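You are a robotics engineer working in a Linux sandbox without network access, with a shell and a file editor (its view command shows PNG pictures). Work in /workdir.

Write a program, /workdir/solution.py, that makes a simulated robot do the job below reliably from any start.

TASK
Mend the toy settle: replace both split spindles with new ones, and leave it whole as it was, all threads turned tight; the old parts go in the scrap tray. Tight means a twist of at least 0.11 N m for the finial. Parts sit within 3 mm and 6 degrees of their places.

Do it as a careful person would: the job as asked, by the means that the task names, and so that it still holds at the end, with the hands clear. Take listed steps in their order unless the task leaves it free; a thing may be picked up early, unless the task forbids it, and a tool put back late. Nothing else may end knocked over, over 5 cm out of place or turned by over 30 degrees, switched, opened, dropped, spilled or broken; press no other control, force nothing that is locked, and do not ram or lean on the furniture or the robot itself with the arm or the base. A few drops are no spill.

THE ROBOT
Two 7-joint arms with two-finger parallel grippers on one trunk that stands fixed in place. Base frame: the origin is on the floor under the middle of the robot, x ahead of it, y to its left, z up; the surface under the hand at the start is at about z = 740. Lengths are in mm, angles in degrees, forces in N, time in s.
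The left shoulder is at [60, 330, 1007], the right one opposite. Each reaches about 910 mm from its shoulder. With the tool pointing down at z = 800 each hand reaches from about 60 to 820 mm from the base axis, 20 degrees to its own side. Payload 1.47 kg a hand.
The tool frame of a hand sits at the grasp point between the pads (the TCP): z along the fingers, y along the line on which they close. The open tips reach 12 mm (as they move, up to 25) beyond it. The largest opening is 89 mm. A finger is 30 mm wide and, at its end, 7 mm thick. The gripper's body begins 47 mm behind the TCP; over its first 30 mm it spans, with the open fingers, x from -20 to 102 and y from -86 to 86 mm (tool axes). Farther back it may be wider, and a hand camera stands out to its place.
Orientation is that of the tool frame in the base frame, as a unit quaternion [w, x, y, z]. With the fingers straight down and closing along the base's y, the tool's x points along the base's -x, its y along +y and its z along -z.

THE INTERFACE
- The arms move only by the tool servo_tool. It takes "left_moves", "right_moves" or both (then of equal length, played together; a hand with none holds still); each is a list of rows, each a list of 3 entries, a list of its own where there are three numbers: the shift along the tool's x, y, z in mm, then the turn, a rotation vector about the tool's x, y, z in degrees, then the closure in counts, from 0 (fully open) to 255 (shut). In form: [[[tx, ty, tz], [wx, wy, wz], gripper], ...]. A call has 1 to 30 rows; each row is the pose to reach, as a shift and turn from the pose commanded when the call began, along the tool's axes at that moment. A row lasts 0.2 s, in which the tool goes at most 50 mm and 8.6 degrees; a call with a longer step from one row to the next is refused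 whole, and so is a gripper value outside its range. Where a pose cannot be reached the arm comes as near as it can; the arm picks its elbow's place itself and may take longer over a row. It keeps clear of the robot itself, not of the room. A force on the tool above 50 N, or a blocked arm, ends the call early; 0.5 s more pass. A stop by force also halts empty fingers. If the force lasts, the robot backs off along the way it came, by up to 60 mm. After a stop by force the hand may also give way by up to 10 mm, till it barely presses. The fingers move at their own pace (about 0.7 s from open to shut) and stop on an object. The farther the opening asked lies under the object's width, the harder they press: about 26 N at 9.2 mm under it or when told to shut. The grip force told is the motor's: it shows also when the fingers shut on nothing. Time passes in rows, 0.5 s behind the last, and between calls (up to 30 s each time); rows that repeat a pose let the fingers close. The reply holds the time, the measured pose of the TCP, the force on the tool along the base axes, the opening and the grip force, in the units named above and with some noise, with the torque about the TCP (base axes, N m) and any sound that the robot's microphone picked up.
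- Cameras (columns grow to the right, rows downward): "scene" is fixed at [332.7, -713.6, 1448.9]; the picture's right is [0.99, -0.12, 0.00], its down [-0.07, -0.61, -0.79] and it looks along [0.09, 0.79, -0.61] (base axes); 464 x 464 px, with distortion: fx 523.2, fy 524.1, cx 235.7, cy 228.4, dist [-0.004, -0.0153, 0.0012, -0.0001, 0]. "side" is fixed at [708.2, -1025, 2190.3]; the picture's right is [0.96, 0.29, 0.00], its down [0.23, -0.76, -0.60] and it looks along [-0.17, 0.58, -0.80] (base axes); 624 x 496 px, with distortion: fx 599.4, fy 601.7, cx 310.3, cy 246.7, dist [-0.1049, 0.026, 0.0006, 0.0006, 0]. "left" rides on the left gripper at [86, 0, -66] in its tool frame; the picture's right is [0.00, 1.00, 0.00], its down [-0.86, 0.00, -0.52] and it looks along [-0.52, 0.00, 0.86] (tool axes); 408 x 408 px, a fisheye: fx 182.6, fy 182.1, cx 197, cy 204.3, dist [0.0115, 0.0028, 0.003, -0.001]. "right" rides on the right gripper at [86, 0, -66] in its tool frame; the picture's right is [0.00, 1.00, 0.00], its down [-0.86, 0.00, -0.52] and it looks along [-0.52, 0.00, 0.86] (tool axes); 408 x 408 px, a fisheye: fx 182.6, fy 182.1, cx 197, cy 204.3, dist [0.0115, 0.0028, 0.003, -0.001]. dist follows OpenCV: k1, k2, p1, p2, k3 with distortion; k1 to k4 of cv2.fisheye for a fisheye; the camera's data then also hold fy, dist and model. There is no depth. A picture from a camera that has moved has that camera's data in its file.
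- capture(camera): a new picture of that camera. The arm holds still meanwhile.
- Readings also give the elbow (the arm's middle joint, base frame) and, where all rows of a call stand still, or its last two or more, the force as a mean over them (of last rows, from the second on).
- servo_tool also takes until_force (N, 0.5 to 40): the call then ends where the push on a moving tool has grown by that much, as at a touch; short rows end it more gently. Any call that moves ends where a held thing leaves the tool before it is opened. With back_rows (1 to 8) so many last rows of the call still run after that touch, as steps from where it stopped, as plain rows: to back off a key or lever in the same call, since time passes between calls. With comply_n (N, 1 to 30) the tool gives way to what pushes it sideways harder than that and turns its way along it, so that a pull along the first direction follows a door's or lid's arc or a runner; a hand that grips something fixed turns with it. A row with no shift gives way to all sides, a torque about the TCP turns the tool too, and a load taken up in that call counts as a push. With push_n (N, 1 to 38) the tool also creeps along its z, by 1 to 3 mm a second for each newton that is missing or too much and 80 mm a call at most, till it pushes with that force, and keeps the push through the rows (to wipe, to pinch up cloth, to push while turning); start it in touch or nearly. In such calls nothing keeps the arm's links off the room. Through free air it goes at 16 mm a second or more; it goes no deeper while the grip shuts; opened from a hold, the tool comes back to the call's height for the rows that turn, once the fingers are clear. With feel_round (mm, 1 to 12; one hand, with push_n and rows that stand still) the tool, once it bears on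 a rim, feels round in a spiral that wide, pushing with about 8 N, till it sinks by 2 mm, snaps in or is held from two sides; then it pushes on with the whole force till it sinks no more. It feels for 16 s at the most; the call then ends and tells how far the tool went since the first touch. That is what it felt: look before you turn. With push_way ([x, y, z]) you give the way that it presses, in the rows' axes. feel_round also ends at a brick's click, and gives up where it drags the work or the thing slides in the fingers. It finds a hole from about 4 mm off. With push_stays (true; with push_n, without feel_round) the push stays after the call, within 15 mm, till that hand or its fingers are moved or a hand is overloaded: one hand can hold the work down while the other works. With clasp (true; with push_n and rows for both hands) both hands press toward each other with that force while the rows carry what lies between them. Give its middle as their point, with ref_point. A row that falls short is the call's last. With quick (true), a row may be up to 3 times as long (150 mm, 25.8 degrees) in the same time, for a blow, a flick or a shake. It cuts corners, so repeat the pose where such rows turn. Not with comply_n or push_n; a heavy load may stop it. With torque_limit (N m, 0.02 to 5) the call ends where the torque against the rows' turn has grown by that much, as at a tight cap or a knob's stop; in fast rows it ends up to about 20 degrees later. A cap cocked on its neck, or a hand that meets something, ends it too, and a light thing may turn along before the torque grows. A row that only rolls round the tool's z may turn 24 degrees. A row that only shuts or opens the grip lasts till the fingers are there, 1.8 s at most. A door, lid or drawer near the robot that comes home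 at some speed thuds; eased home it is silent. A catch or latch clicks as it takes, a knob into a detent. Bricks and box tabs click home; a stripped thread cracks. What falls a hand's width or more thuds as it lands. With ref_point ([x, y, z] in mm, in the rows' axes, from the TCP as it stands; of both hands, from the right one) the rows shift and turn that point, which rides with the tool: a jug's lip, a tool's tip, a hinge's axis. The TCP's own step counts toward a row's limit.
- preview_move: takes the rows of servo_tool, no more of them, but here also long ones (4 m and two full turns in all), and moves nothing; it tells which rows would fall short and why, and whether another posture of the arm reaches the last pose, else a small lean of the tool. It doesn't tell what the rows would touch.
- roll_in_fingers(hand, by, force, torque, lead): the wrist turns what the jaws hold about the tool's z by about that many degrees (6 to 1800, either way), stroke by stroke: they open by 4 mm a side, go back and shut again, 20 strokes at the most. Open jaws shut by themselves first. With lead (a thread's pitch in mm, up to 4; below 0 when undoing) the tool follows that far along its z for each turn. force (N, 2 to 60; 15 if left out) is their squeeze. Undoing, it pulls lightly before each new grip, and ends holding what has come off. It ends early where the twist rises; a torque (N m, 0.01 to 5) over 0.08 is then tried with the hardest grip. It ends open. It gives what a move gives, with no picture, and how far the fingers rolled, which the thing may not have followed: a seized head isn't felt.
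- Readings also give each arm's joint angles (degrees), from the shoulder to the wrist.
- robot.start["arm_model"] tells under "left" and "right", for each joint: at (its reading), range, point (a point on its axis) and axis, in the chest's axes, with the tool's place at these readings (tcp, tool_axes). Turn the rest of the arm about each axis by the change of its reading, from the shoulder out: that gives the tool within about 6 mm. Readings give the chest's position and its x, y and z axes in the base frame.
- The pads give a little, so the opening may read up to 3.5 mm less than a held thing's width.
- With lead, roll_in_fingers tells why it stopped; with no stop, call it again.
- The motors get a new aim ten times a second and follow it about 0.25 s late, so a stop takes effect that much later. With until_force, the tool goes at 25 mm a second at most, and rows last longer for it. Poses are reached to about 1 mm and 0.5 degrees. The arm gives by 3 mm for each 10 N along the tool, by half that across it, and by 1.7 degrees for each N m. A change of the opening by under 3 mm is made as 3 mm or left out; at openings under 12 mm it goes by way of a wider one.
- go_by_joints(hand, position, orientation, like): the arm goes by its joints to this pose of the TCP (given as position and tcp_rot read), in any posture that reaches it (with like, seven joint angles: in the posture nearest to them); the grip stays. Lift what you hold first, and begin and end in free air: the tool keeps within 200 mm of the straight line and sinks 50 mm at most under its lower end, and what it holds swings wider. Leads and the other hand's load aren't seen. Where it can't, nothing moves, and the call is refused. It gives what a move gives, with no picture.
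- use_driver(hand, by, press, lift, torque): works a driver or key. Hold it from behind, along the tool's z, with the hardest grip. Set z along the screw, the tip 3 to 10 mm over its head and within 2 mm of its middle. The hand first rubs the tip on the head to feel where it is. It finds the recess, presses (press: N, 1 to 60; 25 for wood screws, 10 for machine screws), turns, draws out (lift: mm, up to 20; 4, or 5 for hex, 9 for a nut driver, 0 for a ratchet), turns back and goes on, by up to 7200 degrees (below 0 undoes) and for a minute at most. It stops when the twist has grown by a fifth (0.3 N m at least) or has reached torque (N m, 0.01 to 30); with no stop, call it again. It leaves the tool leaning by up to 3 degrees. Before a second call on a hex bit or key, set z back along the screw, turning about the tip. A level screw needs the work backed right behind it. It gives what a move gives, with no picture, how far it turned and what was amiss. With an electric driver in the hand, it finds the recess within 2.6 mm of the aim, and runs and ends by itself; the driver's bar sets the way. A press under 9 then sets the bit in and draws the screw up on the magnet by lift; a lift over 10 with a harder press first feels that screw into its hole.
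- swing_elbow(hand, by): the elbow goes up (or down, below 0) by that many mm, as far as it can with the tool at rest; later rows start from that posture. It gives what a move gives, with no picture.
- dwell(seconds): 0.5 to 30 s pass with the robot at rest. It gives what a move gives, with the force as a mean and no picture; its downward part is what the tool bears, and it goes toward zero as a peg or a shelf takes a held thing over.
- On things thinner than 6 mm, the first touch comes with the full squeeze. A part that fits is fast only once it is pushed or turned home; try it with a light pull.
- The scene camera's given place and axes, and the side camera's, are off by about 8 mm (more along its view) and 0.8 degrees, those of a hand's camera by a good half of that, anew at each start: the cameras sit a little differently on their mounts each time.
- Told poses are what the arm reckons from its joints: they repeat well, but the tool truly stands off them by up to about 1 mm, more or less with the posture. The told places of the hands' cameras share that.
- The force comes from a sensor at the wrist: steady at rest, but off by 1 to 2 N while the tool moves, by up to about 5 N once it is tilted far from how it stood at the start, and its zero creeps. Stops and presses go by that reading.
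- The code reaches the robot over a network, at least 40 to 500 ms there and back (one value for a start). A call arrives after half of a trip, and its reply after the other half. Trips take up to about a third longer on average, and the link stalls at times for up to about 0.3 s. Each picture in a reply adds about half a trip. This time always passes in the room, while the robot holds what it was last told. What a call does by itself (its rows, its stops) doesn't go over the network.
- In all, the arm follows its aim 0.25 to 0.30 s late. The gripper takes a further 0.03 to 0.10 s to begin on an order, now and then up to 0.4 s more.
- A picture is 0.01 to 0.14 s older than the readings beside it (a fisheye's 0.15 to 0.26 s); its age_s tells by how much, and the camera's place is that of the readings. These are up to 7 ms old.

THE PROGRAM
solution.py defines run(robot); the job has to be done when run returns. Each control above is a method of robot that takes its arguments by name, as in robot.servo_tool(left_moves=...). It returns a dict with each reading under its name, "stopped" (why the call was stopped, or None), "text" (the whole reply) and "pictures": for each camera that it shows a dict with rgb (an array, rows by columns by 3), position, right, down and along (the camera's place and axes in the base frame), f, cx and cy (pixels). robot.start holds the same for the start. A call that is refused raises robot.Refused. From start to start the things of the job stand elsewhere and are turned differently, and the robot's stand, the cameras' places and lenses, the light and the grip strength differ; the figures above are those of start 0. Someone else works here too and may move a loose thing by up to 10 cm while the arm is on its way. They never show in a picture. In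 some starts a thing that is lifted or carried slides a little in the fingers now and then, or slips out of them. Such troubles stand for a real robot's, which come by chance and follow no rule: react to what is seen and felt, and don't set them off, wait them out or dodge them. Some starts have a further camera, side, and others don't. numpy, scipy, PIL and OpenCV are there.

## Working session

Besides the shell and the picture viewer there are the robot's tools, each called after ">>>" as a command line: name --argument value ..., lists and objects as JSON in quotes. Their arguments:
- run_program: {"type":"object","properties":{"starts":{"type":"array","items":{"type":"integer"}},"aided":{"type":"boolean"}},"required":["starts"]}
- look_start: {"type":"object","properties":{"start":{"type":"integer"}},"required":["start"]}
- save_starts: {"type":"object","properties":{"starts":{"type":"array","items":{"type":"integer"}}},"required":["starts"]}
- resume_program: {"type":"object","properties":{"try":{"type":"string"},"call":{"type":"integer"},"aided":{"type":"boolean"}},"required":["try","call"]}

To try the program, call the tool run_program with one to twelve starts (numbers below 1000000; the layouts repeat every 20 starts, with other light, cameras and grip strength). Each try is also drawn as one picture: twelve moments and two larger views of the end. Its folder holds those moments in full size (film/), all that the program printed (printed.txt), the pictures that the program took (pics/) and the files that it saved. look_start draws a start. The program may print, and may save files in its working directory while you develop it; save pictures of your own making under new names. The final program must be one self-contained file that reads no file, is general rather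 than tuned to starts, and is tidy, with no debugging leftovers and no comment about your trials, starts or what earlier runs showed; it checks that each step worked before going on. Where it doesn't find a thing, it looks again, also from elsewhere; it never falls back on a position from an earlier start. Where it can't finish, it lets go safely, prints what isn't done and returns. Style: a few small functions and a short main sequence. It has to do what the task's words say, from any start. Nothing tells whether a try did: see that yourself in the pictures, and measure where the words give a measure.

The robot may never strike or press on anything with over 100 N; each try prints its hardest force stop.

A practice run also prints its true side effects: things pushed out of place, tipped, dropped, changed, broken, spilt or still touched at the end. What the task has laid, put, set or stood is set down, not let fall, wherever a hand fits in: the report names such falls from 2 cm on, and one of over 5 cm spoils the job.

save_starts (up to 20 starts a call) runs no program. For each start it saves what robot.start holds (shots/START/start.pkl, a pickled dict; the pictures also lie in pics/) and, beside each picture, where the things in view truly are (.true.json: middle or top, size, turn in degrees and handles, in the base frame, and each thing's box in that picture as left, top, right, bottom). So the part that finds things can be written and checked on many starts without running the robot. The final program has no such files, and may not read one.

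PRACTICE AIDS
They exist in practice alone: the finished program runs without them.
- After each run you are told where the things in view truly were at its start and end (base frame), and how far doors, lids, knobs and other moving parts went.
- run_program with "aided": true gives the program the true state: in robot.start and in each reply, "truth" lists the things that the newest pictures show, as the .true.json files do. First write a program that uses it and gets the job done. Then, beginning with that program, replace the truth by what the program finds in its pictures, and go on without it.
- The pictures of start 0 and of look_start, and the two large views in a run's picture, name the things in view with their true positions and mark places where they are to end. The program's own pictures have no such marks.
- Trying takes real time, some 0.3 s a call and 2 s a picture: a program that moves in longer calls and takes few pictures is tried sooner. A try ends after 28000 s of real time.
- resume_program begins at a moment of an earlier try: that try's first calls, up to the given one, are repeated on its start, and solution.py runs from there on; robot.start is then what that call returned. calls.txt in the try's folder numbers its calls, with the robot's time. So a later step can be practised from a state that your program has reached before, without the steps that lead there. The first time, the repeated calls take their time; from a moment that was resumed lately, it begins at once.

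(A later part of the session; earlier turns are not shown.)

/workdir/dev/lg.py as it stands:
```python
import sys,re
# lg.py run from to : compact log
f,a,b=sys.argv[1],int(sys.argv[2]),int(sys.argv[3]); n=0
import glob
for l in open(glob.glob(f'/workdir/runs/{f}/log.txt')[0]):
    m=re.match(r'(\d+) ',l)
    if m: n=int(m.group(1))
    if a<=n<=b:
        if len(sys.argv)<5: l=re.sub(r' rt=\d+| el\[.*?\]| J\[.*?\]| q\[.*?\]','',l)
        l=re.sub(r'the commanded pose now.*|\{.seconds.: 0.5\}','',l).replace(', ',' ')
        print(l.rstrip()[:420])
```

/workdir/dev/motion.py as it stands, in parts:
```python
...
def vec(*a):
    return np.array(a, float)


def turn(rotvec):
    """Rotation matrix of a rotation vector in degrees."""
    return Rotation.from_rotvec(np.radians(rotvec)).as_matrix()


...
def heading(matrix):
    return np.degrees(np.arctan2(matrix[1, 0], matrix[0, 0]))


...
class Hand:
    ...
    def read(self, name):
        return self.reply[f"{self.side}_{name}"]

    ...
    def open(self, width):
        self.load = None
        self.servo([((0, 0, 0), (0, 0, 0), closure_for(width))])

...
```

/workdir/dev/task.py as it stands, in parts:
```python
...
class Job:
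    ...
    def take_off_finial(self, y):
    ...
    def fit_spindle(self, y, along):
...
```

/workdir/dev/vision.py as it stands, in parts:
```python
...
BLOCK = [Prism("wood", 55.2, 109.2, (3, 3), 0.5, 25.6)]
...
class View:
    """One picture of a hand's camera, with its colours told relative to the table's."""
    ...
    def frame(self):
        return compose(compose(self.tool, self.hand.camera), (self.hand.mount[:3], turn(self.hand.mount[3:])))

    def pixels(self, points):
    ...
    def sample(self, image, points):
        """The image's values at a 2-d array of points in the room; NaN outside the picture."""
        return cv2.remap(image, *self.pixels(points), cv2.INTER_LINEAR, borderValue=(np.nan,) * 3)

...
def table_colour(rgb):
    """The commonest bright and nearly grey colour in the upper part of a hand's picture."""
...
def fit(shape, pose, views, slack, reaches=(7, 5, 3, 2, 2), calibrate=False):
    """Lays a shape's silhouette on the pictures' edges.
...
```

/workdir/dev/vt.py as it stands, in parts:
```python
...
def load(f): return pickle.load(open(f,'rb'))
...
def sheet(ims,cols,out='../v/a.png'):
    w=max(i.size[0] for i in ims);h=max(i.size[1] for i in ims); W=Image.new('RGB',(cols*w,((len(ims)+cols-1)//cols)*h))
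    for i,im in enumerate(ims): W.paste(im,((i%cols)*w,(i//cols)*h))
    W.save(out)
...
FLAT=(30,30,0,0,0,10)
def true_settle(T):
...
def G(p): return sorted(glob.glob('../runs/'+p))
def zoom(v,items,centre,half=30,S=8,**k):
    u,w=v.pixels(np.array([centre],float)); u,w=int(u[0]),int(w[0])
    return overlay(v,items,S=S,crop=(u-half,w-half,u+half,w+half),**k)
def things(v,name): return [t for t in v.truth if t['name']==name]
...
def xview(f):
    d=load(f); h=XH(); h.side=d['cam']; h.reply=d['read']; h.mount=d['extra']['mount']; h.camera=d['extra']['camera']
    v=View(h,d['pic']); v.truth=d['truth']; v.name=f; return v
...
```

View /workdir/runs/016_start10/film.png

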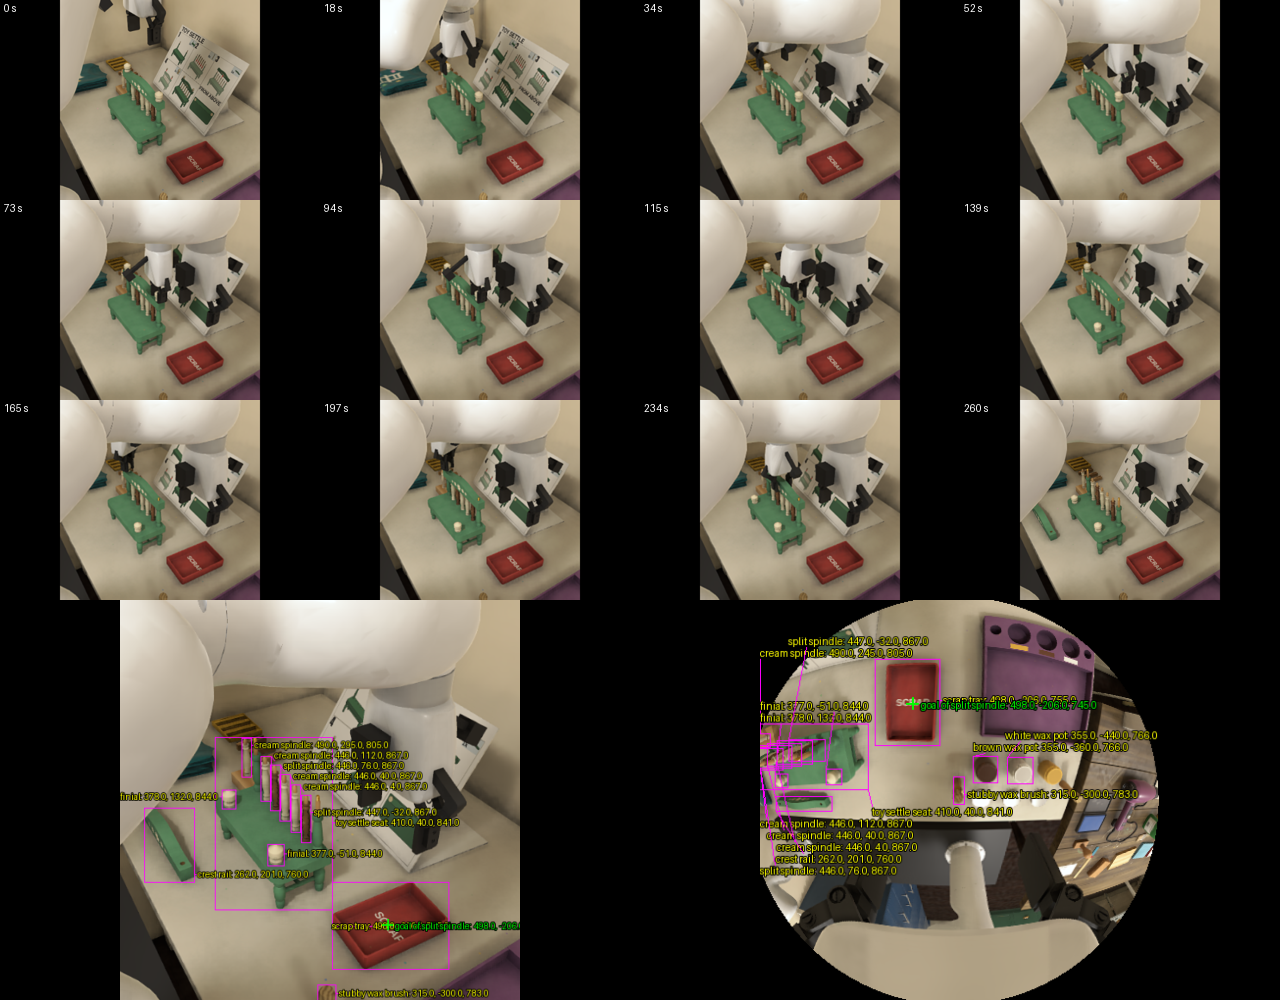

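```bash
cd /workdir; python3 - <<'E'
import re,glob,numpy as np,pickle
for f in sorted(glob.glob('/workdir/runs/015*/log.txt')+glob.glob('/workdir/runs/016*/log.txt')):
    txt=open(f).read(); s=eval(re.search(r'toy se (\[.*?\])',txt)[1]); best=[]
    for l in txt.split('\n'):
        m=re.search(r'^(\d+) .* l \[(.*?)\] q.* el\[(.*?)\] J\[(.*?)\]',l)
        if m: best.append((round(eval(m[3])[1]-s[1]),int(m[1]),m[2],m[3],m[4],'leant' in l))
    best.sort(reverse=True)
    print(f[14:25],s[:2],best[0], [b[:2] for b in best[1:6]], 'LEANT' if 'leant' in txt else '')
d=pickle.load(open('/workdir/shots/1/start.pkl','rb'))
for k,v in d['arm_model']['left'].items(): print(k,v)
print(d['left_joint angles'],d['left_elbow'],d['left_position'])
E
cat dev/kin.py
```

```text
015_start10 [410, 40] (395, 1, '337.5, 198.4, 1215.7', '41.1, 435.0, 1285.1', '67.7, -29.7, -25.4, 98.8, -12.9, 108.0, -138.8', False) [(383, 273), (382, 276), (382, 274), (382, 253), (380, 3)] 
015_start11 [410, 140] (313, 1, '310.1, 239.4, 1192.6', '-8.0, 453.1, 1269.0', '54.3, -37.7, -18.4, 109.4, -11.6, 106.5, -143.8', False) [(292, 3), (257, 4), (244, 147), (240, 286), (240, 285)] 
015_start12 [410, 40] (399, 1, '348.6, 178.5, 1114.4', '22.0, 439.0, 1281.1', '60.6, -31.9, -22.8, 119.2, -11.8, 90.7, -139.3', False) [(384, 3), (351, 4), (343, 274), (343, 273), (342, 284)] 
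015_start13 [410, 140] (352, 1, '303.2, 248.0, 1184.0', '13.9, 492.0, 1252.0', '67.1, -43.5, -23.9, 111.8, -17.1, 108.4, -136.3', False) [(329, 3), (320, 147), (317, 4), (313, 117), (313, 116)] 
015_start14 [410, 40] (354, 1, '369.9, 128.5, 1114.7', '43.1, 394.0, 1296.9', '59.1, -22.0, -20.3, 112.9, -7.4, 87.8, -139.6', False) [(346, 3), (345, 4), (342, 125), (342, 118), (342, 116)] 
015_start15 [410, 40] (420, 1, '350.7, 173.8, 1125.2', '53.2, 460.0, 1275.1', '74.8, -34.2, -31.2, 116.1, -17.0, 93.9, -133.0', False) [(404, 3), (403, 201), (403, 146), (393, 115), (392, 125)] 
015_start16 [410, 40] (367, 1, '398.1, 236.1, 1112.4', '13.9, 407.1, 1290.9', '46.1, -26.6, -22.7, 116.1, -10.0, 88.5, -154.2', False) [(355, 3), (335, 146), (334, 115), (333, 125), (333, 118)] 
015_start17 [460, 140] (313, 1, '326.2, 215.6, 1202.2', '28.0, 453.0, 1276.0', '65.6, -34.2, -23.9, 104.3, -13.8, 107.2, -138.8', False) [(295, 3), (246, 147), (241, 4), (237, 291), (237, 283)] 
015_start6/ [410, 90] (366, 200, '465.9, 355.2, 1059.7', '52.8, 455.9, 1276.1', '66.6, -29.6, -55.5, 115.2, -24.1, 83.2, -132.0', False) [(366, 118), (366, 116), (366, 115), (364, 146), (364, 125)] 
015_start7/ [460, 40] (352, 1, '365.1, 141.3, 1191.5', '57.0, 392.1, 1297.9', '66.1, -20.6, -25.0, 97.7, -8.7, 101.0, -139.2', False) [(345, 3), (311, 286), (311, 285), (308, 278), (308, 276)] 
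015_start8/ [510, 40] (385, 1, '342.1, 190.7, 1170.7', '17.9, 425.0, 1286.1', '56.4, -29.8, -19.4, 108.7, -9.7, 99.8, -142.3', False) [(371, 3), (304, 147), (301, 145), (300, 146), (296, 138)] 
015_start9/ [410, 40] (398, 1, '338.1, 198.4, 1154.9', '13.0, 437.9, 1280.1', '57.3, -32.6, -20.5, 113.1, -10.8, 98.0, -141.4', False) [(382, 3), (350, 277), (350, 274), (349, 275), (348, 285)] 
016_start0/ [410, 40] (460, 283, '300.2, 174.9, 1003.6', '19.9, 499.8, 1248.1', '69.0, -44.7, -27.2, 143.8, -19.7, 77.8, -37.4', True) [(460, 281), (460, 280), (435, 145), (380, 144), (380, 1)] LEANT
016_start1/ [410, 40] (454, 149, '261.2, 198.8, 1059.5', '-37.1, 494.0, 1236.1', '55.7, -49.6, -13.9, 139.7, -10.8, 89.2, -74.0', True) [(454, 147), (454, 146), (435, 137), (431, 144), (429, 145)] LEANT
016_start10 [410, 40] (452, 149, '262.1, 202.0, 1059.5', '-39.9, 492.1, 1236.2', '54.5, -49.7, -13.6, 139.8, -10.4, 89.3, -83.6', True) [(452, 147), (452, 146), (424, 137), (418, 144), (417, 145)] LEANT
016_start18 [410, 90] (432, 140, '272.0, 240.2, 1002.0', '-45.9, 522.1, 1207.9', '56.0, -56.7, -22.2, 150.5, -19.1, 84.6, -45.9', True) [(432, 138), (432, 137), (395, 125), (395, 116), (395, 115)] LEANT
016_start19 [410, 40] (437, 148, '261.2, 198.6, 1053.0', '-53.8, 477.1, 1239.0', '49.4, -48.7, -10.0, 140.9, -7.9, 87.6, -83.0', False) [(437, 146), (437, 145), (432, 137), (424, 144), (413, 142)] LEANT
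016_start22 [410, 40] (452, 145, '260.2, 197.6, 1055.4', '-41.1, 492.2, 1235.9', '54.5, -49.7, -13.4, 140.6, -9.8, 88.3, -104.1', False) [(403, 137), (400, 144), (390, 142), (390, 141), (388, 344)] 
016_start23 [410, 40] (451, 140, '269.0, 193.4, 1003.6', '-37.8, 491.0, 1237.7', '54.5, -49.0, -15.3, 148.6, -12.1, 79.5, -44.1', False) [(451, 138), (451, 137), (383, 115), (382, 116), (381, 125)] LEANT
016_start24 [460, 40] (384, 1, '350.0, 177.1, 1173.9', '33.0, 423.9, 1288.0', '62.1, -28.1, -22.7, 106.4, -10.6, 99.7, -140.0', False) [(371, 3), (313, 4)] 
016_start25 [410, 40] (437, 149, '260.8, 200.8, 1057.9', '-55.1, 476.9, 1239.0', '49.2, -48.7, -10.1, 140.0, -7.8, 88.7, -75.1', False) [(437, 147), (436, 146), (436, 137), (435, 144), (433, 145)] LEANT
016_start26 [410, 90] (434, 146, '261.1, 248.1, 1060.4', '-45.0, 524.1, 1206.1', '57.0, -57.5, -19.2, 141.4, -16.4, 94.4, -105.2', False) [(422, 278), (422, 276), (422, 275), (376, 137), (369, 145)] LEANT
016_start29 [410, 40] (446, 278, '291.4, 176.5, 1003.8', '-4.1, 486.0, 1252.0', '61.3, -43.8, -20.6, 145.0, -15.4, 77.3, -39.9', False) [(446, 276), (446, 275), (434, 146), (379, 145), (379, 144)] LEANT
016_start8/ [510, 40] (444, 313, '359.2, 199.2, 1005.0', '42.0, 483.9, 1260.9', '71.3, -38.9, -37.6, 137.0, -23.2, 76.8, -43.5', False) [(444, 312), (444, 310), (444, 309), (444, 308), (443, 299)] 
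at [71.12, -31.48, -27.93, 106.78, -14.36, 101.24, -136.17]
range [[-175.0, 175.0], [-116.0, 118.0], [-175.0, 175.0], [-3.0, 181.0], [-175.0, 175.0], [-95.0, 178.0], [-175.0, 175.0]]
point [[60.0, 330.0, 0.0], [60.0, 330.0, 0.0], [10.5, 474.8, 249.9], [46.6, 445.3, 274.1], [291.4, 236.4, 414.7], [291.4, 236.4, 414.7], [346.1, 183.5, 317.7]]
axis [[0.0, 0.0, -1.0], [0.9462, 0.3235, 0.0], [0.1689, -0.4941, -0.8529], [0.7068, 0.6638, -0.2446], [-0.7065, 0.6802, -0.1955], [0.6938, 0.7202, -0.0015], [0.0005, 0.0015, 1.0]]
slides [False, False, False, False, False, False, False]
tcp [346.0, 183.3, 167.9]
tool_axes [[-1.0, 0.0017, 0.0005], [0.0017, 1.0, -0.0015], [-0.0005, -0.0015, -1.0]]
[71.1, -31.5, -27.9, 106.8, -14.4, 101.2, -136.2] [47.0, 445.0, 1281.0] [346.1, 183.4, 1175.0]
import numpy as np,pickle
from scipy.spatial.transform import Rotation as Rot
from scipy.optimize import least_squares
from lib1 import ori,rot
AM=pickle.load(open('../shots/0/start.pkl','rb'))['arm_model']
def fk(h,q):
    m=AM[h]; R=np.eye(3); t=np.zeros(3); pts=[]
    for i in range(7):
        p=R@np.array(m['point'][i])+t; a=R@np.array(m['axis'][i]); pts.append(p)
        Q=rot(a,q[i]-m['at'][i]); R=Q@R; t=Q@(t-p)+p
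    o=np.array([0,0,1007])
    return R@np.array(m['tcp'])+t+o,R@np.array(m['tool_axes']).T,np.array(pts)+o
def ik(h,p,R,q0=None):
    q0=np.array(AM[h]['at'] if q0 is None else q0,float)
    def f(q):
        a,B,pts=fk(h,q)
        return np.r_[a-p,300*Rot.from_matrix(B.T@R).as_rotvec(),0.05*q[2]]
    q=least_squares(f,q0).x
    return q,np.linalg.norm(f(q)[:6]),fk(h,q)[2][3]
if __name__=='__main__':
    np.set_printoptions(precision=0,suppress=True)
    for h,p,y,pt in [('left',[446,148,966],0,0),('left',[446,248,966],0,0),('left',[446,40,940],90,0),('left',[270,40,772],90,0),('left',[370,140,772],90,0),('left',[546,40,940],90,0),
        ('left',[490,295,830],30,0),('left',[540,401,830],30,0),('left',[590,295,830],30,0),('left',[490,295,815],0,45),('left',[502,401,815],0,45),('left',[446,-32,880],0,45),('left',[546,-32,890],0,0),('left',[446,176,880],0,45),
        ('right',[446,-32,880],0,45),('right',[446,176,880],0,45),('right',[496,176,880],0,45),('right',[546,76,880],0,45),('right',[517,-221,775],0,-45),('right',[674,-229,775],0,-45),('right',[674,-229,775],-180,45),('right',[606,-134,775],35,-45),
        ('right',[400,-130,900],70,20),('right',[400,-130,900],-90,-40),('right',[400,-130,900],-290,20),('right',[446,-68,966],0,0),('right',[446,32,966],0,0)]:
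        q0=np.array(AM[h]['at']);q0[6]+=y*(1 if h=='left' else -1)
        q,e,el=ik(h,np.array(p),ori(y,pt),q0)
        print(h,p,y,pt,q,round(e,1),el)
```

```bash
cd /workdir; python3 dev/lg.py 016_start8 283 293; python3 dev/lg.py 016_start22 226 240;  python3 dev/lg.py 016_start24 0 66 | grep -E "fit|capt" | head -50
```

```text
283 capture left snap_047_take_rail.hover.find
      fit seen_in RAIL [359.8 199.1 740.0] [0.0 0.0 0.5] 0.99
      fit seen_in RAIL [359.8 199.1 740.0] [0.0 -0.0 0.5] 0.99
      fit seen_in RAIL [359.8 199.1 740.0] [0.0 -0.0 0.5] 0.99
      fit seen_in RAIL [359.8 199.1 740.0] [0.0 -0.0 0.5] 0.99
284 servo  t=422.3 l [360.6 199.2 1005.2] F[0.0 -0.2 0.2] T[0.02 0.01 0.0] w44.8/0.1
285 dwell  t=423.4 l [360.5 199.2 1005.2] F[0.0 -0.1 0.2] T[0.02 0.01 0.0] w44.8/0.0
286 capture left snap_048_take_rail.hover.find
      fit seen_in RAIL [359.6 199.5 740.0] [0.0 0.0 0.5] 0.99
      fit seen_in RAIL [359.6 199.4 740.0] [0.0 0.0 0.5] 0.99
      fit seen_in RAIL [359.6 199.5 740.0] [0.0 0.0 0.5] 0.99
      fit seen_in RAIL [359.6 199.4 740.0] [0.0 0.0 0.5] 0.99
287 servo  t=425.4 l [358.0 199.4 815.3] F[0.0 0.2 0.4] T[-0.03 0.0 0.0] w44.8/0.2
      T spindl [590 270 753] -90 0
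288 dwell  t=426.4 l [358.2 199.3 815.4] F[0.0 0.0 0.4] T[0.0 0.0 0.0] w44.8/0.1
289 capture left snap_049_put_on_rail.attempt.take_rail
      fit confirm RAIL [359.3 198.4 740.0] [0.0 0.0 0.5] 0.96
290 servo {'until_force': 5} t=429.0 l [359.0 198.5 774.0] F[0.0 -0.1 0.2] T[0.02 -0.01 0.0] w44.8/0.1
291 dwell  t=430.1 l [358.9 198.5 773.9] F[0.0 -0.1 0.2] T[0.01 0.01 0.0] w44.8/0.1
292 capture left snap_050_put_on_rail.attempt.take_rail
      fit confirm RAIL [359.1 203.0 740.0] [-0.0 0.0 0.5] 0.00
!!! TROUBLE ('the rail has moved',) in attempt.take_rail.confirm
293 servo  t=431.0 l [358.9 198.5 773.9] F[0.0 -0.1 0.1] T[0.01 0.0 0.0] w44.8/0.0
226 dwell  t=350.1 l [510.6 287.5 905.0] F[0.3 -0.3 0.3] T[0.05 0.04 -0.01] w35.6/0.0
227 capture left snap_036_take_new_spindle.hover.find
      fit seen_in BLOCK [512.0 263.1 740.0] [-0.0 0.0 2.3] 0.43
      fit seen_in BLOCK [512.0 263.0 740.0] [-0.0 0.0 2.4] 0.43
228 servo  t=352.1 l [510.7 287.2 1104.9] F[0.7 -0.3 0.1] T[0.04 0.1 -0.02] w35.6/0.1
      T scrap  [540 -211 755] -98 0
229 servo  t=353.0 l [510.8 287.3 1105.3] F[0.3 -0.3 0.4] T[0.05 0.04 -0.01] w35.6/0.0
230 dwell  t=354.1 l [510.7 287.3 1105.2] F[0.3 -0.2 0.4] T[0.04 0.05 -0.01] w35.6/0.1
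231 capture left snap_037_take_new_spindle.hover.find
      fit seen_in BLOCK [512.0 260.1 740.0] [-0.0 0.0 2.4] 0.52
      fit seen_in BLOCK [512.0 260.1 740.0] [0.0 0.0 2.4] 0.52
      fit seen_in BLOCK [512.0 260.1 740.0] [0.0 0.0 2.4] 0.52
232 servo  t=355.5 l [511.3 284.8 1055.3] F[0.1 -0.4 0.5] T[0.04 0.02 0.0] w35.6/0.1
      T spindl [512 264 753] -88 0
233 servo  t=356.9 l [510.7 285.6 905.1] F[0.3 -0.4 0.3] T[0.05 0.05 -0.02] w35.6/0.0
234 servo {'until_force': 5} t=360.4 l [510.2 285.7 840.0] F[0.5 -0.4 0.7] T[0.06 0.06 0.01] w35.6/0.1
235 dwell  t=361.5 l [510.4 285.7 840.4] F[0.4 -0.4 0.6] T[0.06 0.06 0.01] w35.6/0.1
236 capture left snap_038_fit_spindle.attempt.take_new_spindle
      fit confirm BLOCK [511.9 263.2 740.0] [-0.0 -0.0 1.6] 0.35
!!! TROUBLE ('the spindle block has moved',) in attempt.take_new_spindle.confirm
237 servo  t=362.6 l [510.4 285.7 840.3] F[0.4 -0.5 0.5] T[0.08 0.06 0.0] w35.6/0.1
238 servo  t=364.1 l [511.1 285.5 1009.8] F[0.3 -0.2 0.4] T[0.03 0.04 0.0] w35.6/0.0
239 servo  t=365.1 l [511.3 285.2 1009.8] F[0.2 -0.1 0.3] T[0.02 0.03 -0.02] w35.6/0.1
240 dwell  t=366.2 l [511.3 285.2 1009.9] F[0.3 -0.1 0.3] T[0.03 0.05 -0.02] w35.6/0.1
2 capture left snap_000_survey.find
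      fit seen_in SETTLE [453.7 35.6 740.0] [0.0 -0.0 -0.6] 0.60
      fit seen_in SETTLE [453.7 35.6 740.0] [0.0 -0.0 -0.5] 0.61
      fit seen_in SETTLE [453.7 35.6 740.0] [0.0 -0.0 -0.5] 0.61
      fit seen_in SETTLE [453.7 35.6 740.0] [0.0 -0.0 -0.5] 0.61
      fit seen_in SETTLE [454.4 90.2 740.0] [0.0 -0.0 -0.4] 0.33
8 capture right snap_001_survey.calibrate
12 capture right snap_002_survey.calibrate
16 capture right snap_003_survey.calibrate
20 capture right snap_004_survey.calibrate
      fit seen_in SETTLE [446.6 37.6 740.0] [0.0 -0.0 0.0] 0.28
      fit seen_in SETTLE [446.6 37.6 740.0] [-0.0 0.0 0.0] 0.28
      fit calibrate SETTLE [448.8 28.8 740.0] [0.0 0.0 -0.2] 0.32 mount [-6.24 -1.14 -7.53 -1.07 0.08 0.22]
      fit calibrate SETTLE [448.8 28.8 740.0] [0.0 0.0 -0.2] 0.32 mount [-6.25 -1.15 -7.53 -1.08 0.08 0.22]
      fit calibrate SETTLE [448.8 28.8 740.0] [0.0 0.0 -0.2] 0.77
      fit calibrate SETTLE [448.7 45.4 740.0] [0.0 0.0 -0.2] 0.00
      fit calibrate SETTLE [447.3 32.6 740.0] [-0.0 0.0 -5.8] 0.04
      fit calibrate SETTLE [448.6 28.8 740.0] [-0.0 0.0 -0.1] 0.19
22 capture right snap_005_survey.calibrate.find
      fit seen_in SETTLE [471.8 28.7 740.0] [0.0 -0.0 -0.2] 0.58
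      fit seen_in SETTLE [503.5 27.6 740.0] [-0.0 -0.0 -3.5] 0.22
      fit seen_in SETTLE [471.8 28.7 740.0] [0.0 -0.0 -0.2] 0.58
26 capture right snap_006_survey.calibrate
30 capture right snap_007_survey.calibrate
34 capture right snap_008_survey.calibrate
38 capture right snap_009_survey.calibrate
      fit seen_in SETTLE [446.0 37.8 740.0] [0.0 -0.0 1.0] 0.28
      fit seen_in SETTLE [448.6 51.2 740.0] [0.0 -0.0 -0.4] 0.26
      fit calibrate SETTLE [449.8 30.0 740.0] [0.0 0.0 -0.2] 0.32 mount [-5.36 -0.53 -7.15 -1.17 0.07 0.2]
      fit calibrate SETTLE [449.6 29.9 740.0] [0.0 0.0 -0.2] 0.32 mount [-5.59 -0.66 -7.23 -1.17 0.08 0.21]
      fit calibrate SETTLE [449.6 30.0 740.0] [0.0 0.0 -0.2] 0.68
      fit calibrate SETTLE [449.5 28.3 740.0] [0.0 0.0 -0.2] 0.45
      fit calibrate SETTLE [440.4 42.5 740.0] [0.0 0.0 2.5] 0.03
      fit calibrate SETTLE [448.3 29.7 740.0] [0.0 0.0 0.1] 0.14
40 capture right snap_010_survey.calibrate.find
44 capture right snap_011_survey.calibrate.find
      fit seen_in SETTLE [471.1 29.9 740.0] [0.0 -0.0 -0.3] 0.53
      fit seen_in SETTLE [471.3 62.1 740.0] [-0.0 -0.0 -0.1] 0.36
      fit seen_in SETTLE [471.1 5.0 740.0] [0.0 -0.0 -0.3] 0.34
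      fit seen_in SETTLE [471.5 97.7 740.0] [-0.0 0.0 -0.0] 0.26
49 capture right snap_012_survey.calibrate
53 capture right snap_013_survey.calibrate
57 capture right snap_014_survey.calibrate
61 capture right snap_015_survey.calibrate
      fit seen_in SETTLE [446.0 37.8 740.0] [0.0 0.0 0.9] 0.29
      fit calibrate SETTLE [449.6 30.0 740.0] [0.0 0.0 -0.2] 0.34 mount [-6.85 -0.58 -6.98 -1.14 0.27 0.35]
      fit calibrate SETTLE [449.5 29.9 740.0] [0.0 0.0 -0.2] 0.34 mount [-6.98 -0.65 -7.02 -1.14 0.26 0.35]
      fit calibrate SETTLE [449.5 29.9 740.0] [0.0 0.0 -0.3] 0.72
      fit calibrate SETTLE [449.4 37.3 740.0] [0.0 0.0 -0.3] 0.00
      fit calibrate SETTLE [431.5 42.9 740.0] [0.0 0.0 0.0] 0.05
```

```bash
cd /workdir/dev; cat > t15.py <<'E'
exec(open('vt.py').read())
ims=[]
for f in G('016_start22/snap_03[5-8]*'):
    v=xview(f); t=things(v,'spindle block')
    pose=(vec(512,264,740),turn([0,0,2]))
    ims.append(zoom(v,[(BLOCK,pose)],pose[0]+[0,0,25],half=60,S=4))
    u,w=v.pixels(np.array([pose[0]+[0,0,25]])); u,w=int(u[0]),int(w[0])
    m=(np.dstack([v.paints['wood'],v.paints['brown'],v.paints['cream']])*255).astype(np.uint8)
    ims.append(Image.fromarray(m).crop((u-60,w-60,u+60,w+60)).resize((480,480),Image.NEAREST))
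    print(table_colour(v.picture['rgb'].astype(np.float32)))
sheet(ims,4)
E
python3 t15.py
```

```text
[168.94 151.23 120.03]
[147.69 132.11 104.29]
[157.9  140.11 109.48]
[151.4  135.89 107.71]
```

View /workdir/v/a.png

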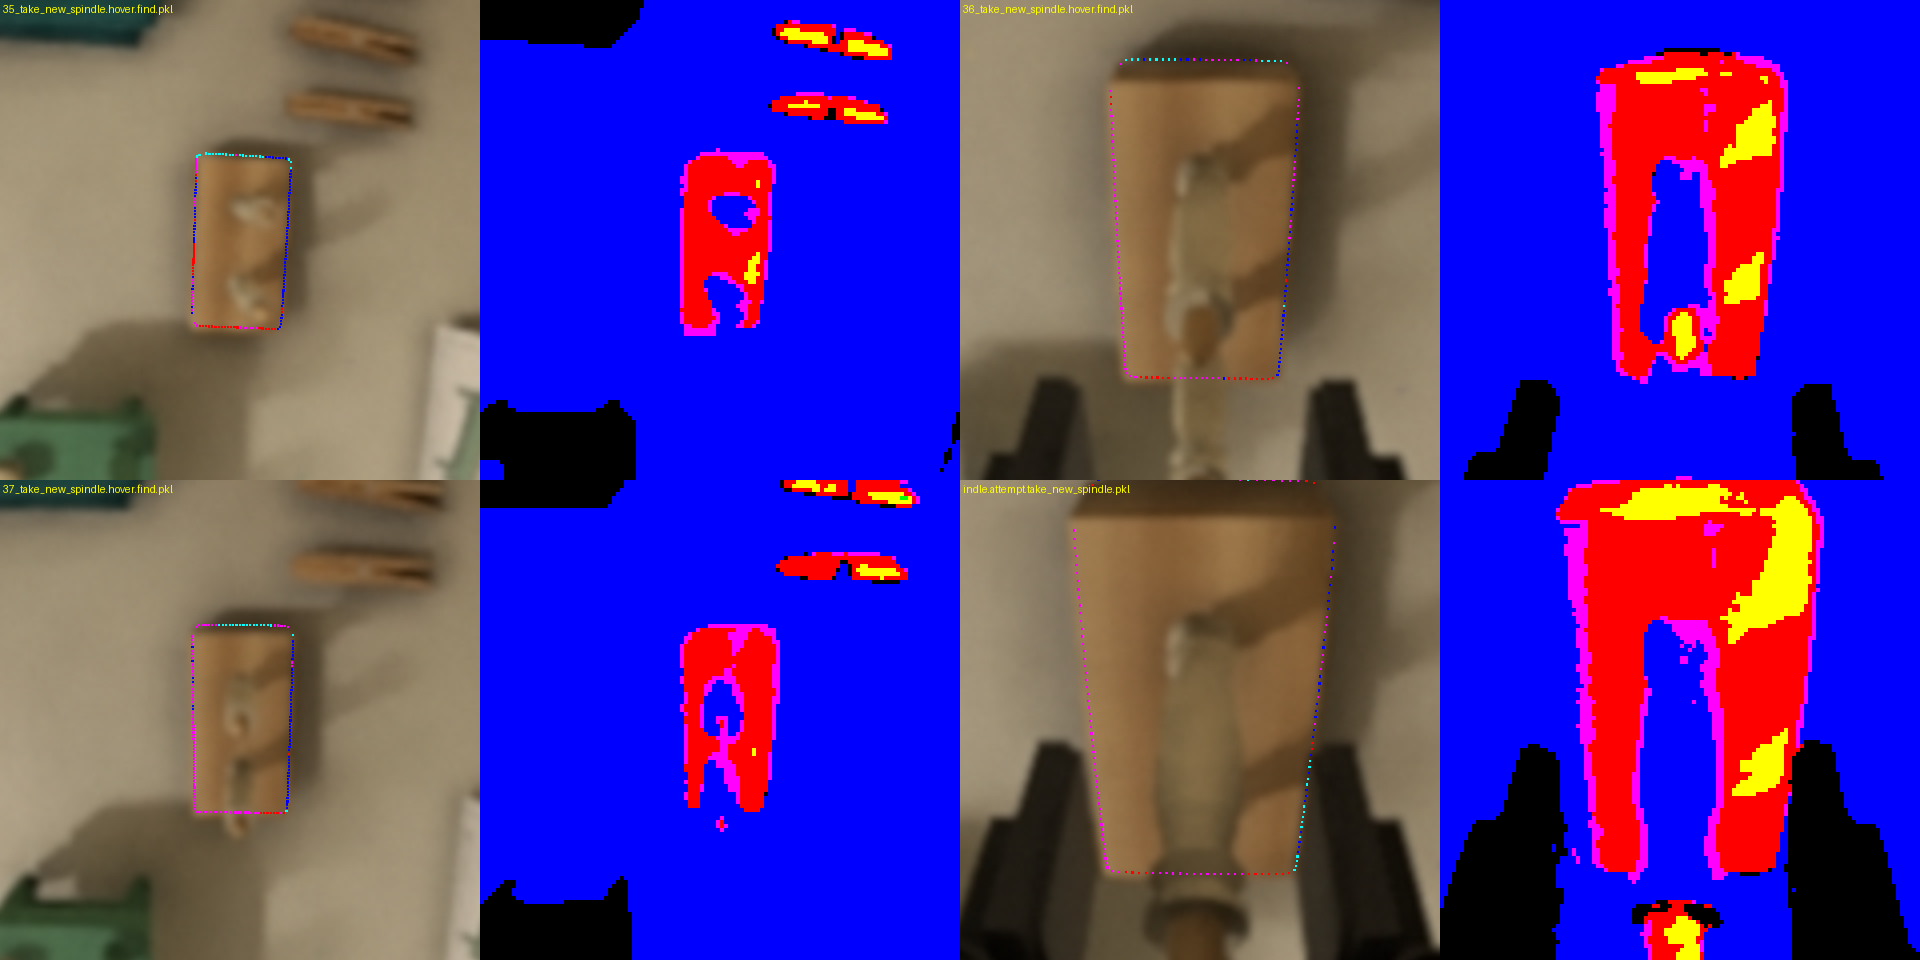

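```bash
cd /workdir/dev; nproc; cat > bench.py <<'E'
exec(open('vt.py').read())
import sys
from multiprocessing import Pool
def truth_pose(v,kind):
    if kind in('SEAT','SETTLE'): return true_settle(v.truth)
    name={'BLOCK':'spindle block','TRAY':'scrap tray','RAIL':'crest rail'}[kind]
    t=things(v,name)
    if not t: return None
    return vec(*t[0]['centre'][:2],740),turn([0,0,t[0]['yaw']+90])
SETS={'BLOCK':('BLOCK','*take_new_spindle*'),'TRAY':('TRAY','*scrap_spindle*'),'SEAT':('SEAT','*fit_spindle.hover*'),'SETTLE':('SETTLE','*take_off_finial.hover*')}
def one(a):
    f,kind=a; v=xview(f); tp=truth_pose(v,kind)
    if tp is None or kind=='TRAY' and np.linalg.norm((v.tool[0]-tp[0])[:2])>80: return None
    rng=np.random.default_rng(len(f)); g=(tp[0]+np.r_[rng.uniform(-4,4,2),0],tp[1]@turn([0,0,rng.uniform(-3,3)]))
    p,s=fit(globals()[kind],g,[v],FLAT)
    return f,s,*(tp[1].T@(p[0]-tp[0]))[:2],heading(p[1])-heading(tp[1]),v.tool[0][2]
def bench(kinds,runs='01[156]*',worst=3):
    for k in kinds:
        kind,pat=SETS[k]
        with Pool(8) as P: R=[r for r in P.map(one,[(f,kind) for f in G(runs+'/snap_'+pat)]) if r]
        A=np.array([r[1:] for r in R])
        for lo,hi in ((0,880),(880,960),(960,2000)):
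            m=(A[:,4]>lo)&(A[:,4]<=hi)
            if m.sum(): B=A[m]; print(k,(lo,hi),m.sum(),'share',np.percentile(B[:,0],[0,5,50]),'mean',B[:,1:4].mean(0),'sd',B[:,1:4].std(0),'max',np.abs(B[:,1:4]).max(0))
        for r in sorted(R,key=lambda r:r[1])[:worst]: print('    ',r[0][8:50],np.array(r[1:]))
if __name__=='__main__':
    if len(sys.argv)>2: exec(open(sys.argv[2]).read())
    bench(sys.argv[1].split(','))
E
export OMP_NUM_THREADS=1 OPENBLAS_NUM_THREADS=1; time python3 bench.py BLOCK,TRAY,SEAT,SETTLE
cat > p1.py <<'E'
def edges(self, paint, points, normals, reach):
        steps = np.arange(-reach - 3, reach + 3.1, 0.5)
        pixel = np.linalg.norm(points - self.frame()[0], axis=1) / self.picture["f"]
        lines = points[:, None] + (normals * pixel[:, None])[:, None] * steps[:, None]
        rgb, painted = self.sample(self.rgb, lines), self.sample(self.paints[paint], lines)
        seen = ~np.isnan(painted).any(axis=1)
        rgb, painted = gaussian_filter1d(np.nan_to_num(rgb), 1.2, axis=1), np.nan_to_num(painted)
        slope = rgb[:, 7:-5] - rgb[:, 5:-7]
        level = slope.mean(axis=2)
        strength = np.sqrt(level ** 2 + 6 * np.sum((slope - level[..., None]) ** 2, axis=2))
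        fitting = painted[:, 2:-10] * (1 - np.minimum(painted[:, 10:-2], painted[:, 12:])) * seen[:, None]
        peak = np.zeros_like(strength)
        peak[:, 1:-1] = (strength[:, 1:-1] >= strength[:, :-2]) & (strength[:, 1:-1] > strength[:, 2:])
        score = peak * fitting * np.sqrt(np.minimum(strength / 0.12, 1)) * (1 - 0.3 * np.abs(steps[6:-6]) / reach)
        rows, best = np.arange(len(points)), np.clip(score.argmax(axis=1), 1, score.shape[1] - 2)
        before, at, after = (strength[rows, best + i] for i in (-1, 0, 1))
        offset = steps[6:-6][best] + 0.25 * np.clip((before - after) / (before - 2 * at + after - 1e-9), -1, 1)
        return offset, score[rows, best] > 0.36, seen
View.edges=edges
E
echo; python3 bench.py BLOCK,TRAY,SEAT,SETTLE p1.py
```

```text
2
BLOCK (0, 880) 41 share [0.35 0.35 0.5 ] mean [ 0.25 -0.14 -0.02] sd [0.58 0.58 0.4 ] max [1.29 1.49 0.87]
BLOCK (880, 960) 41 share [0.32 0.45 0.63] mean [ 0.03 -0.19  0.05] sd [0.65 0.64 0.39] max [1.78 1.38 0.87]
BLOCK (960, 2000) 61 share [0.4  0.45 0.73] mean [-0.12 -0.55 -0.04] sd [0.77 1.02 0.33] max [2.19 4.23 0.83]
     016_start22/snap_051_take_new_spindle.hove [  0.32  -0.12  -0.96   0.87 904.8 ]
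     015_start7/snap_041_fit_spindle.attempt.ta [  0.35   0.2   -0.98   0.48 840.3 ]
     016_start0/snap_042_fit_spindle.attempt.ta [  0.35   1.24  -0.83  -0.31 840.4 ]
TRAY (0, 880) 41 share [0.77 0.79 0.84] mean [-0.14  0.04 -0.04] sd [0.46 0.46 0.3 ] max [1.33 1.05 0.79]
TRAY (960, 2000) 82 share [0.88 0.92 1.  ] mean [ 0.83  0.27 -0.07] sd [0.43 0.52 0.29] max [1.89 1.31 0.83]
     015_start16/snap_024_attempt.scrap_spindle [  0.77  -0.71  -0.43  -0.18 870.2 ]
     015_start16/snap_029_attempt.scrap_spindle [  0.77  -0.66  -0.31  -0.12 870.1 ]
     011_start4/snap_029_scrap_spindle.pkl [  0.79   0.2   -0.25   0.28 869.7 ]
SEAT (960, 2000) 40 share [0.68 0.69 0.74] mean [0.12 0.13 0.08] sd [0.58 0.74 0.36] max [1.82 2.52 0.85]
     016_start8/snap_035_fit_spindle.hover.find [   0.68   -0.23    0.97   -0.41 1055.  ]
     016_start0/snap_035_fit_spindle.hover.find [   0.69    1.82   -0.17    0.04 1054.1 ]
     015_start13/snap_035_fit_spindle.hover.fin [   0.69    0.96   -0.03    0.19 1054.8 ]
SETTLE (960, 2000) 108 share [0.58 0.6  0.66] mean [ 0.05  0.07 -0.1 ] sd [0.69 0.65 0.32] max [2.14 2.44 0.75]
     015_start14/snap_016_take_off_finial.hover [   0.58    0.19   -0.9     0.47 1000.3 ]
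     015_start7/snap_016_take_off_finial.hover. [   0.59    0.46   -0.12    0.66 1000.4 ]
     016_start0/snap_016_take_off_finial.hover. [  0.59   0.43  -0.24   0.01 999.7 ]

BLOCK (0, 880) 41 share [0.45 0.49 0.57] mean [ 0.3   0.01 -0.1 ] sd [0.56 0.56 0.35] max [1.27 1.5  0.83]
BLOCK (880, 960) 41 share [0.51 0.57 0.76] mean [ 0.11 -0.09 -0.06] sd [0.65 0.61 0.31] max [1.79 1.33 0.77]
BLOCK (960, 2000) 61 share [0.48 0.51 0.8 ] mean [-0.1  -1.37 -0.08] sd [0.76 1.71 0.31] max [2.18 5.   0.86]
     016_start8/snap_034_fit_spindle.attempt.ta [  0.45   0.08   0.79   0.04 839.8 ]
     016_start22/snap_038_fit_spindle.attempt.t [  0.48  -0.16  -0.53  -0.33 840.4 ]
     015_start16/snap_032_take_new_spindle.hove [   0.48    1.35   -4.2    -0.1  1010.  ]
TRAY (0, 880) 41 share [0.77 0.79 0.84] mean [-0.14  0.04 -0.04] sd [0.46 0.46 0.3 ] max [1.32 1.05 0.79]
TRAY (960, 2000) 82 share [0.89 0.93 1.  ] mean [ 0.83  0.27 -0.07] sd [0.43 0.52 0.29] max [1.89 1.31 0.83]
     015_start16/snap_024_attempt.scrap_spindle [  0.77  -0.75  -0.43  -0.18 870.2 ]
     015_start16/snap_029_attempt.scrap_spindle [  0.77  -0.66  -0.31  -0.12 870.1 ]
     011_start4/snap_029_scrap_spindle.pkl [  0.79   0.21  -0.25   0.28 869.7 ]
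SEAT (960, 2000) 40 share [0.68 0.69 0.74] mean [0.12 0.13 0.08] sd [0.58 0.74 0.36] max [1.82 2.52 0.85]
     016_start8/snap_035_fit_spindle.hover.find [   0.68   -0.23    0.97   -0.41 1055.  ]
     016_start0/snap_035_fit_spindle.hover.find [   0.69    1.82   -0.17    0.04 1054.1 ]
     015_start13/snap_035_fit_spindle.hover.fin [   0.69    0.97   -0.03    0.19 1054.8 ]
SETTLE (960, 2000) 108 share [0.59 0.61 0.66] mean [ 0.05  0.07 -0.1 ] sd [0.69 0.65 0.32] max [2.14 2.43 0.75]
     015_start14/snap_016_take_off_finial.hover [   0.59    0.2    -0.89    0.46 1000.3 ]
     016_start22/snap_016_take_off_finial.hover [  0.59  -0.13  -1.03   0.34 999.7 ]
     016_start0/snap_016_take_off_finial.hover. [  0.6    0.43  -0.24   0.01 999.7 ]
real	0m7.324s
user	0m11.070s
sys	0m2.461s
```

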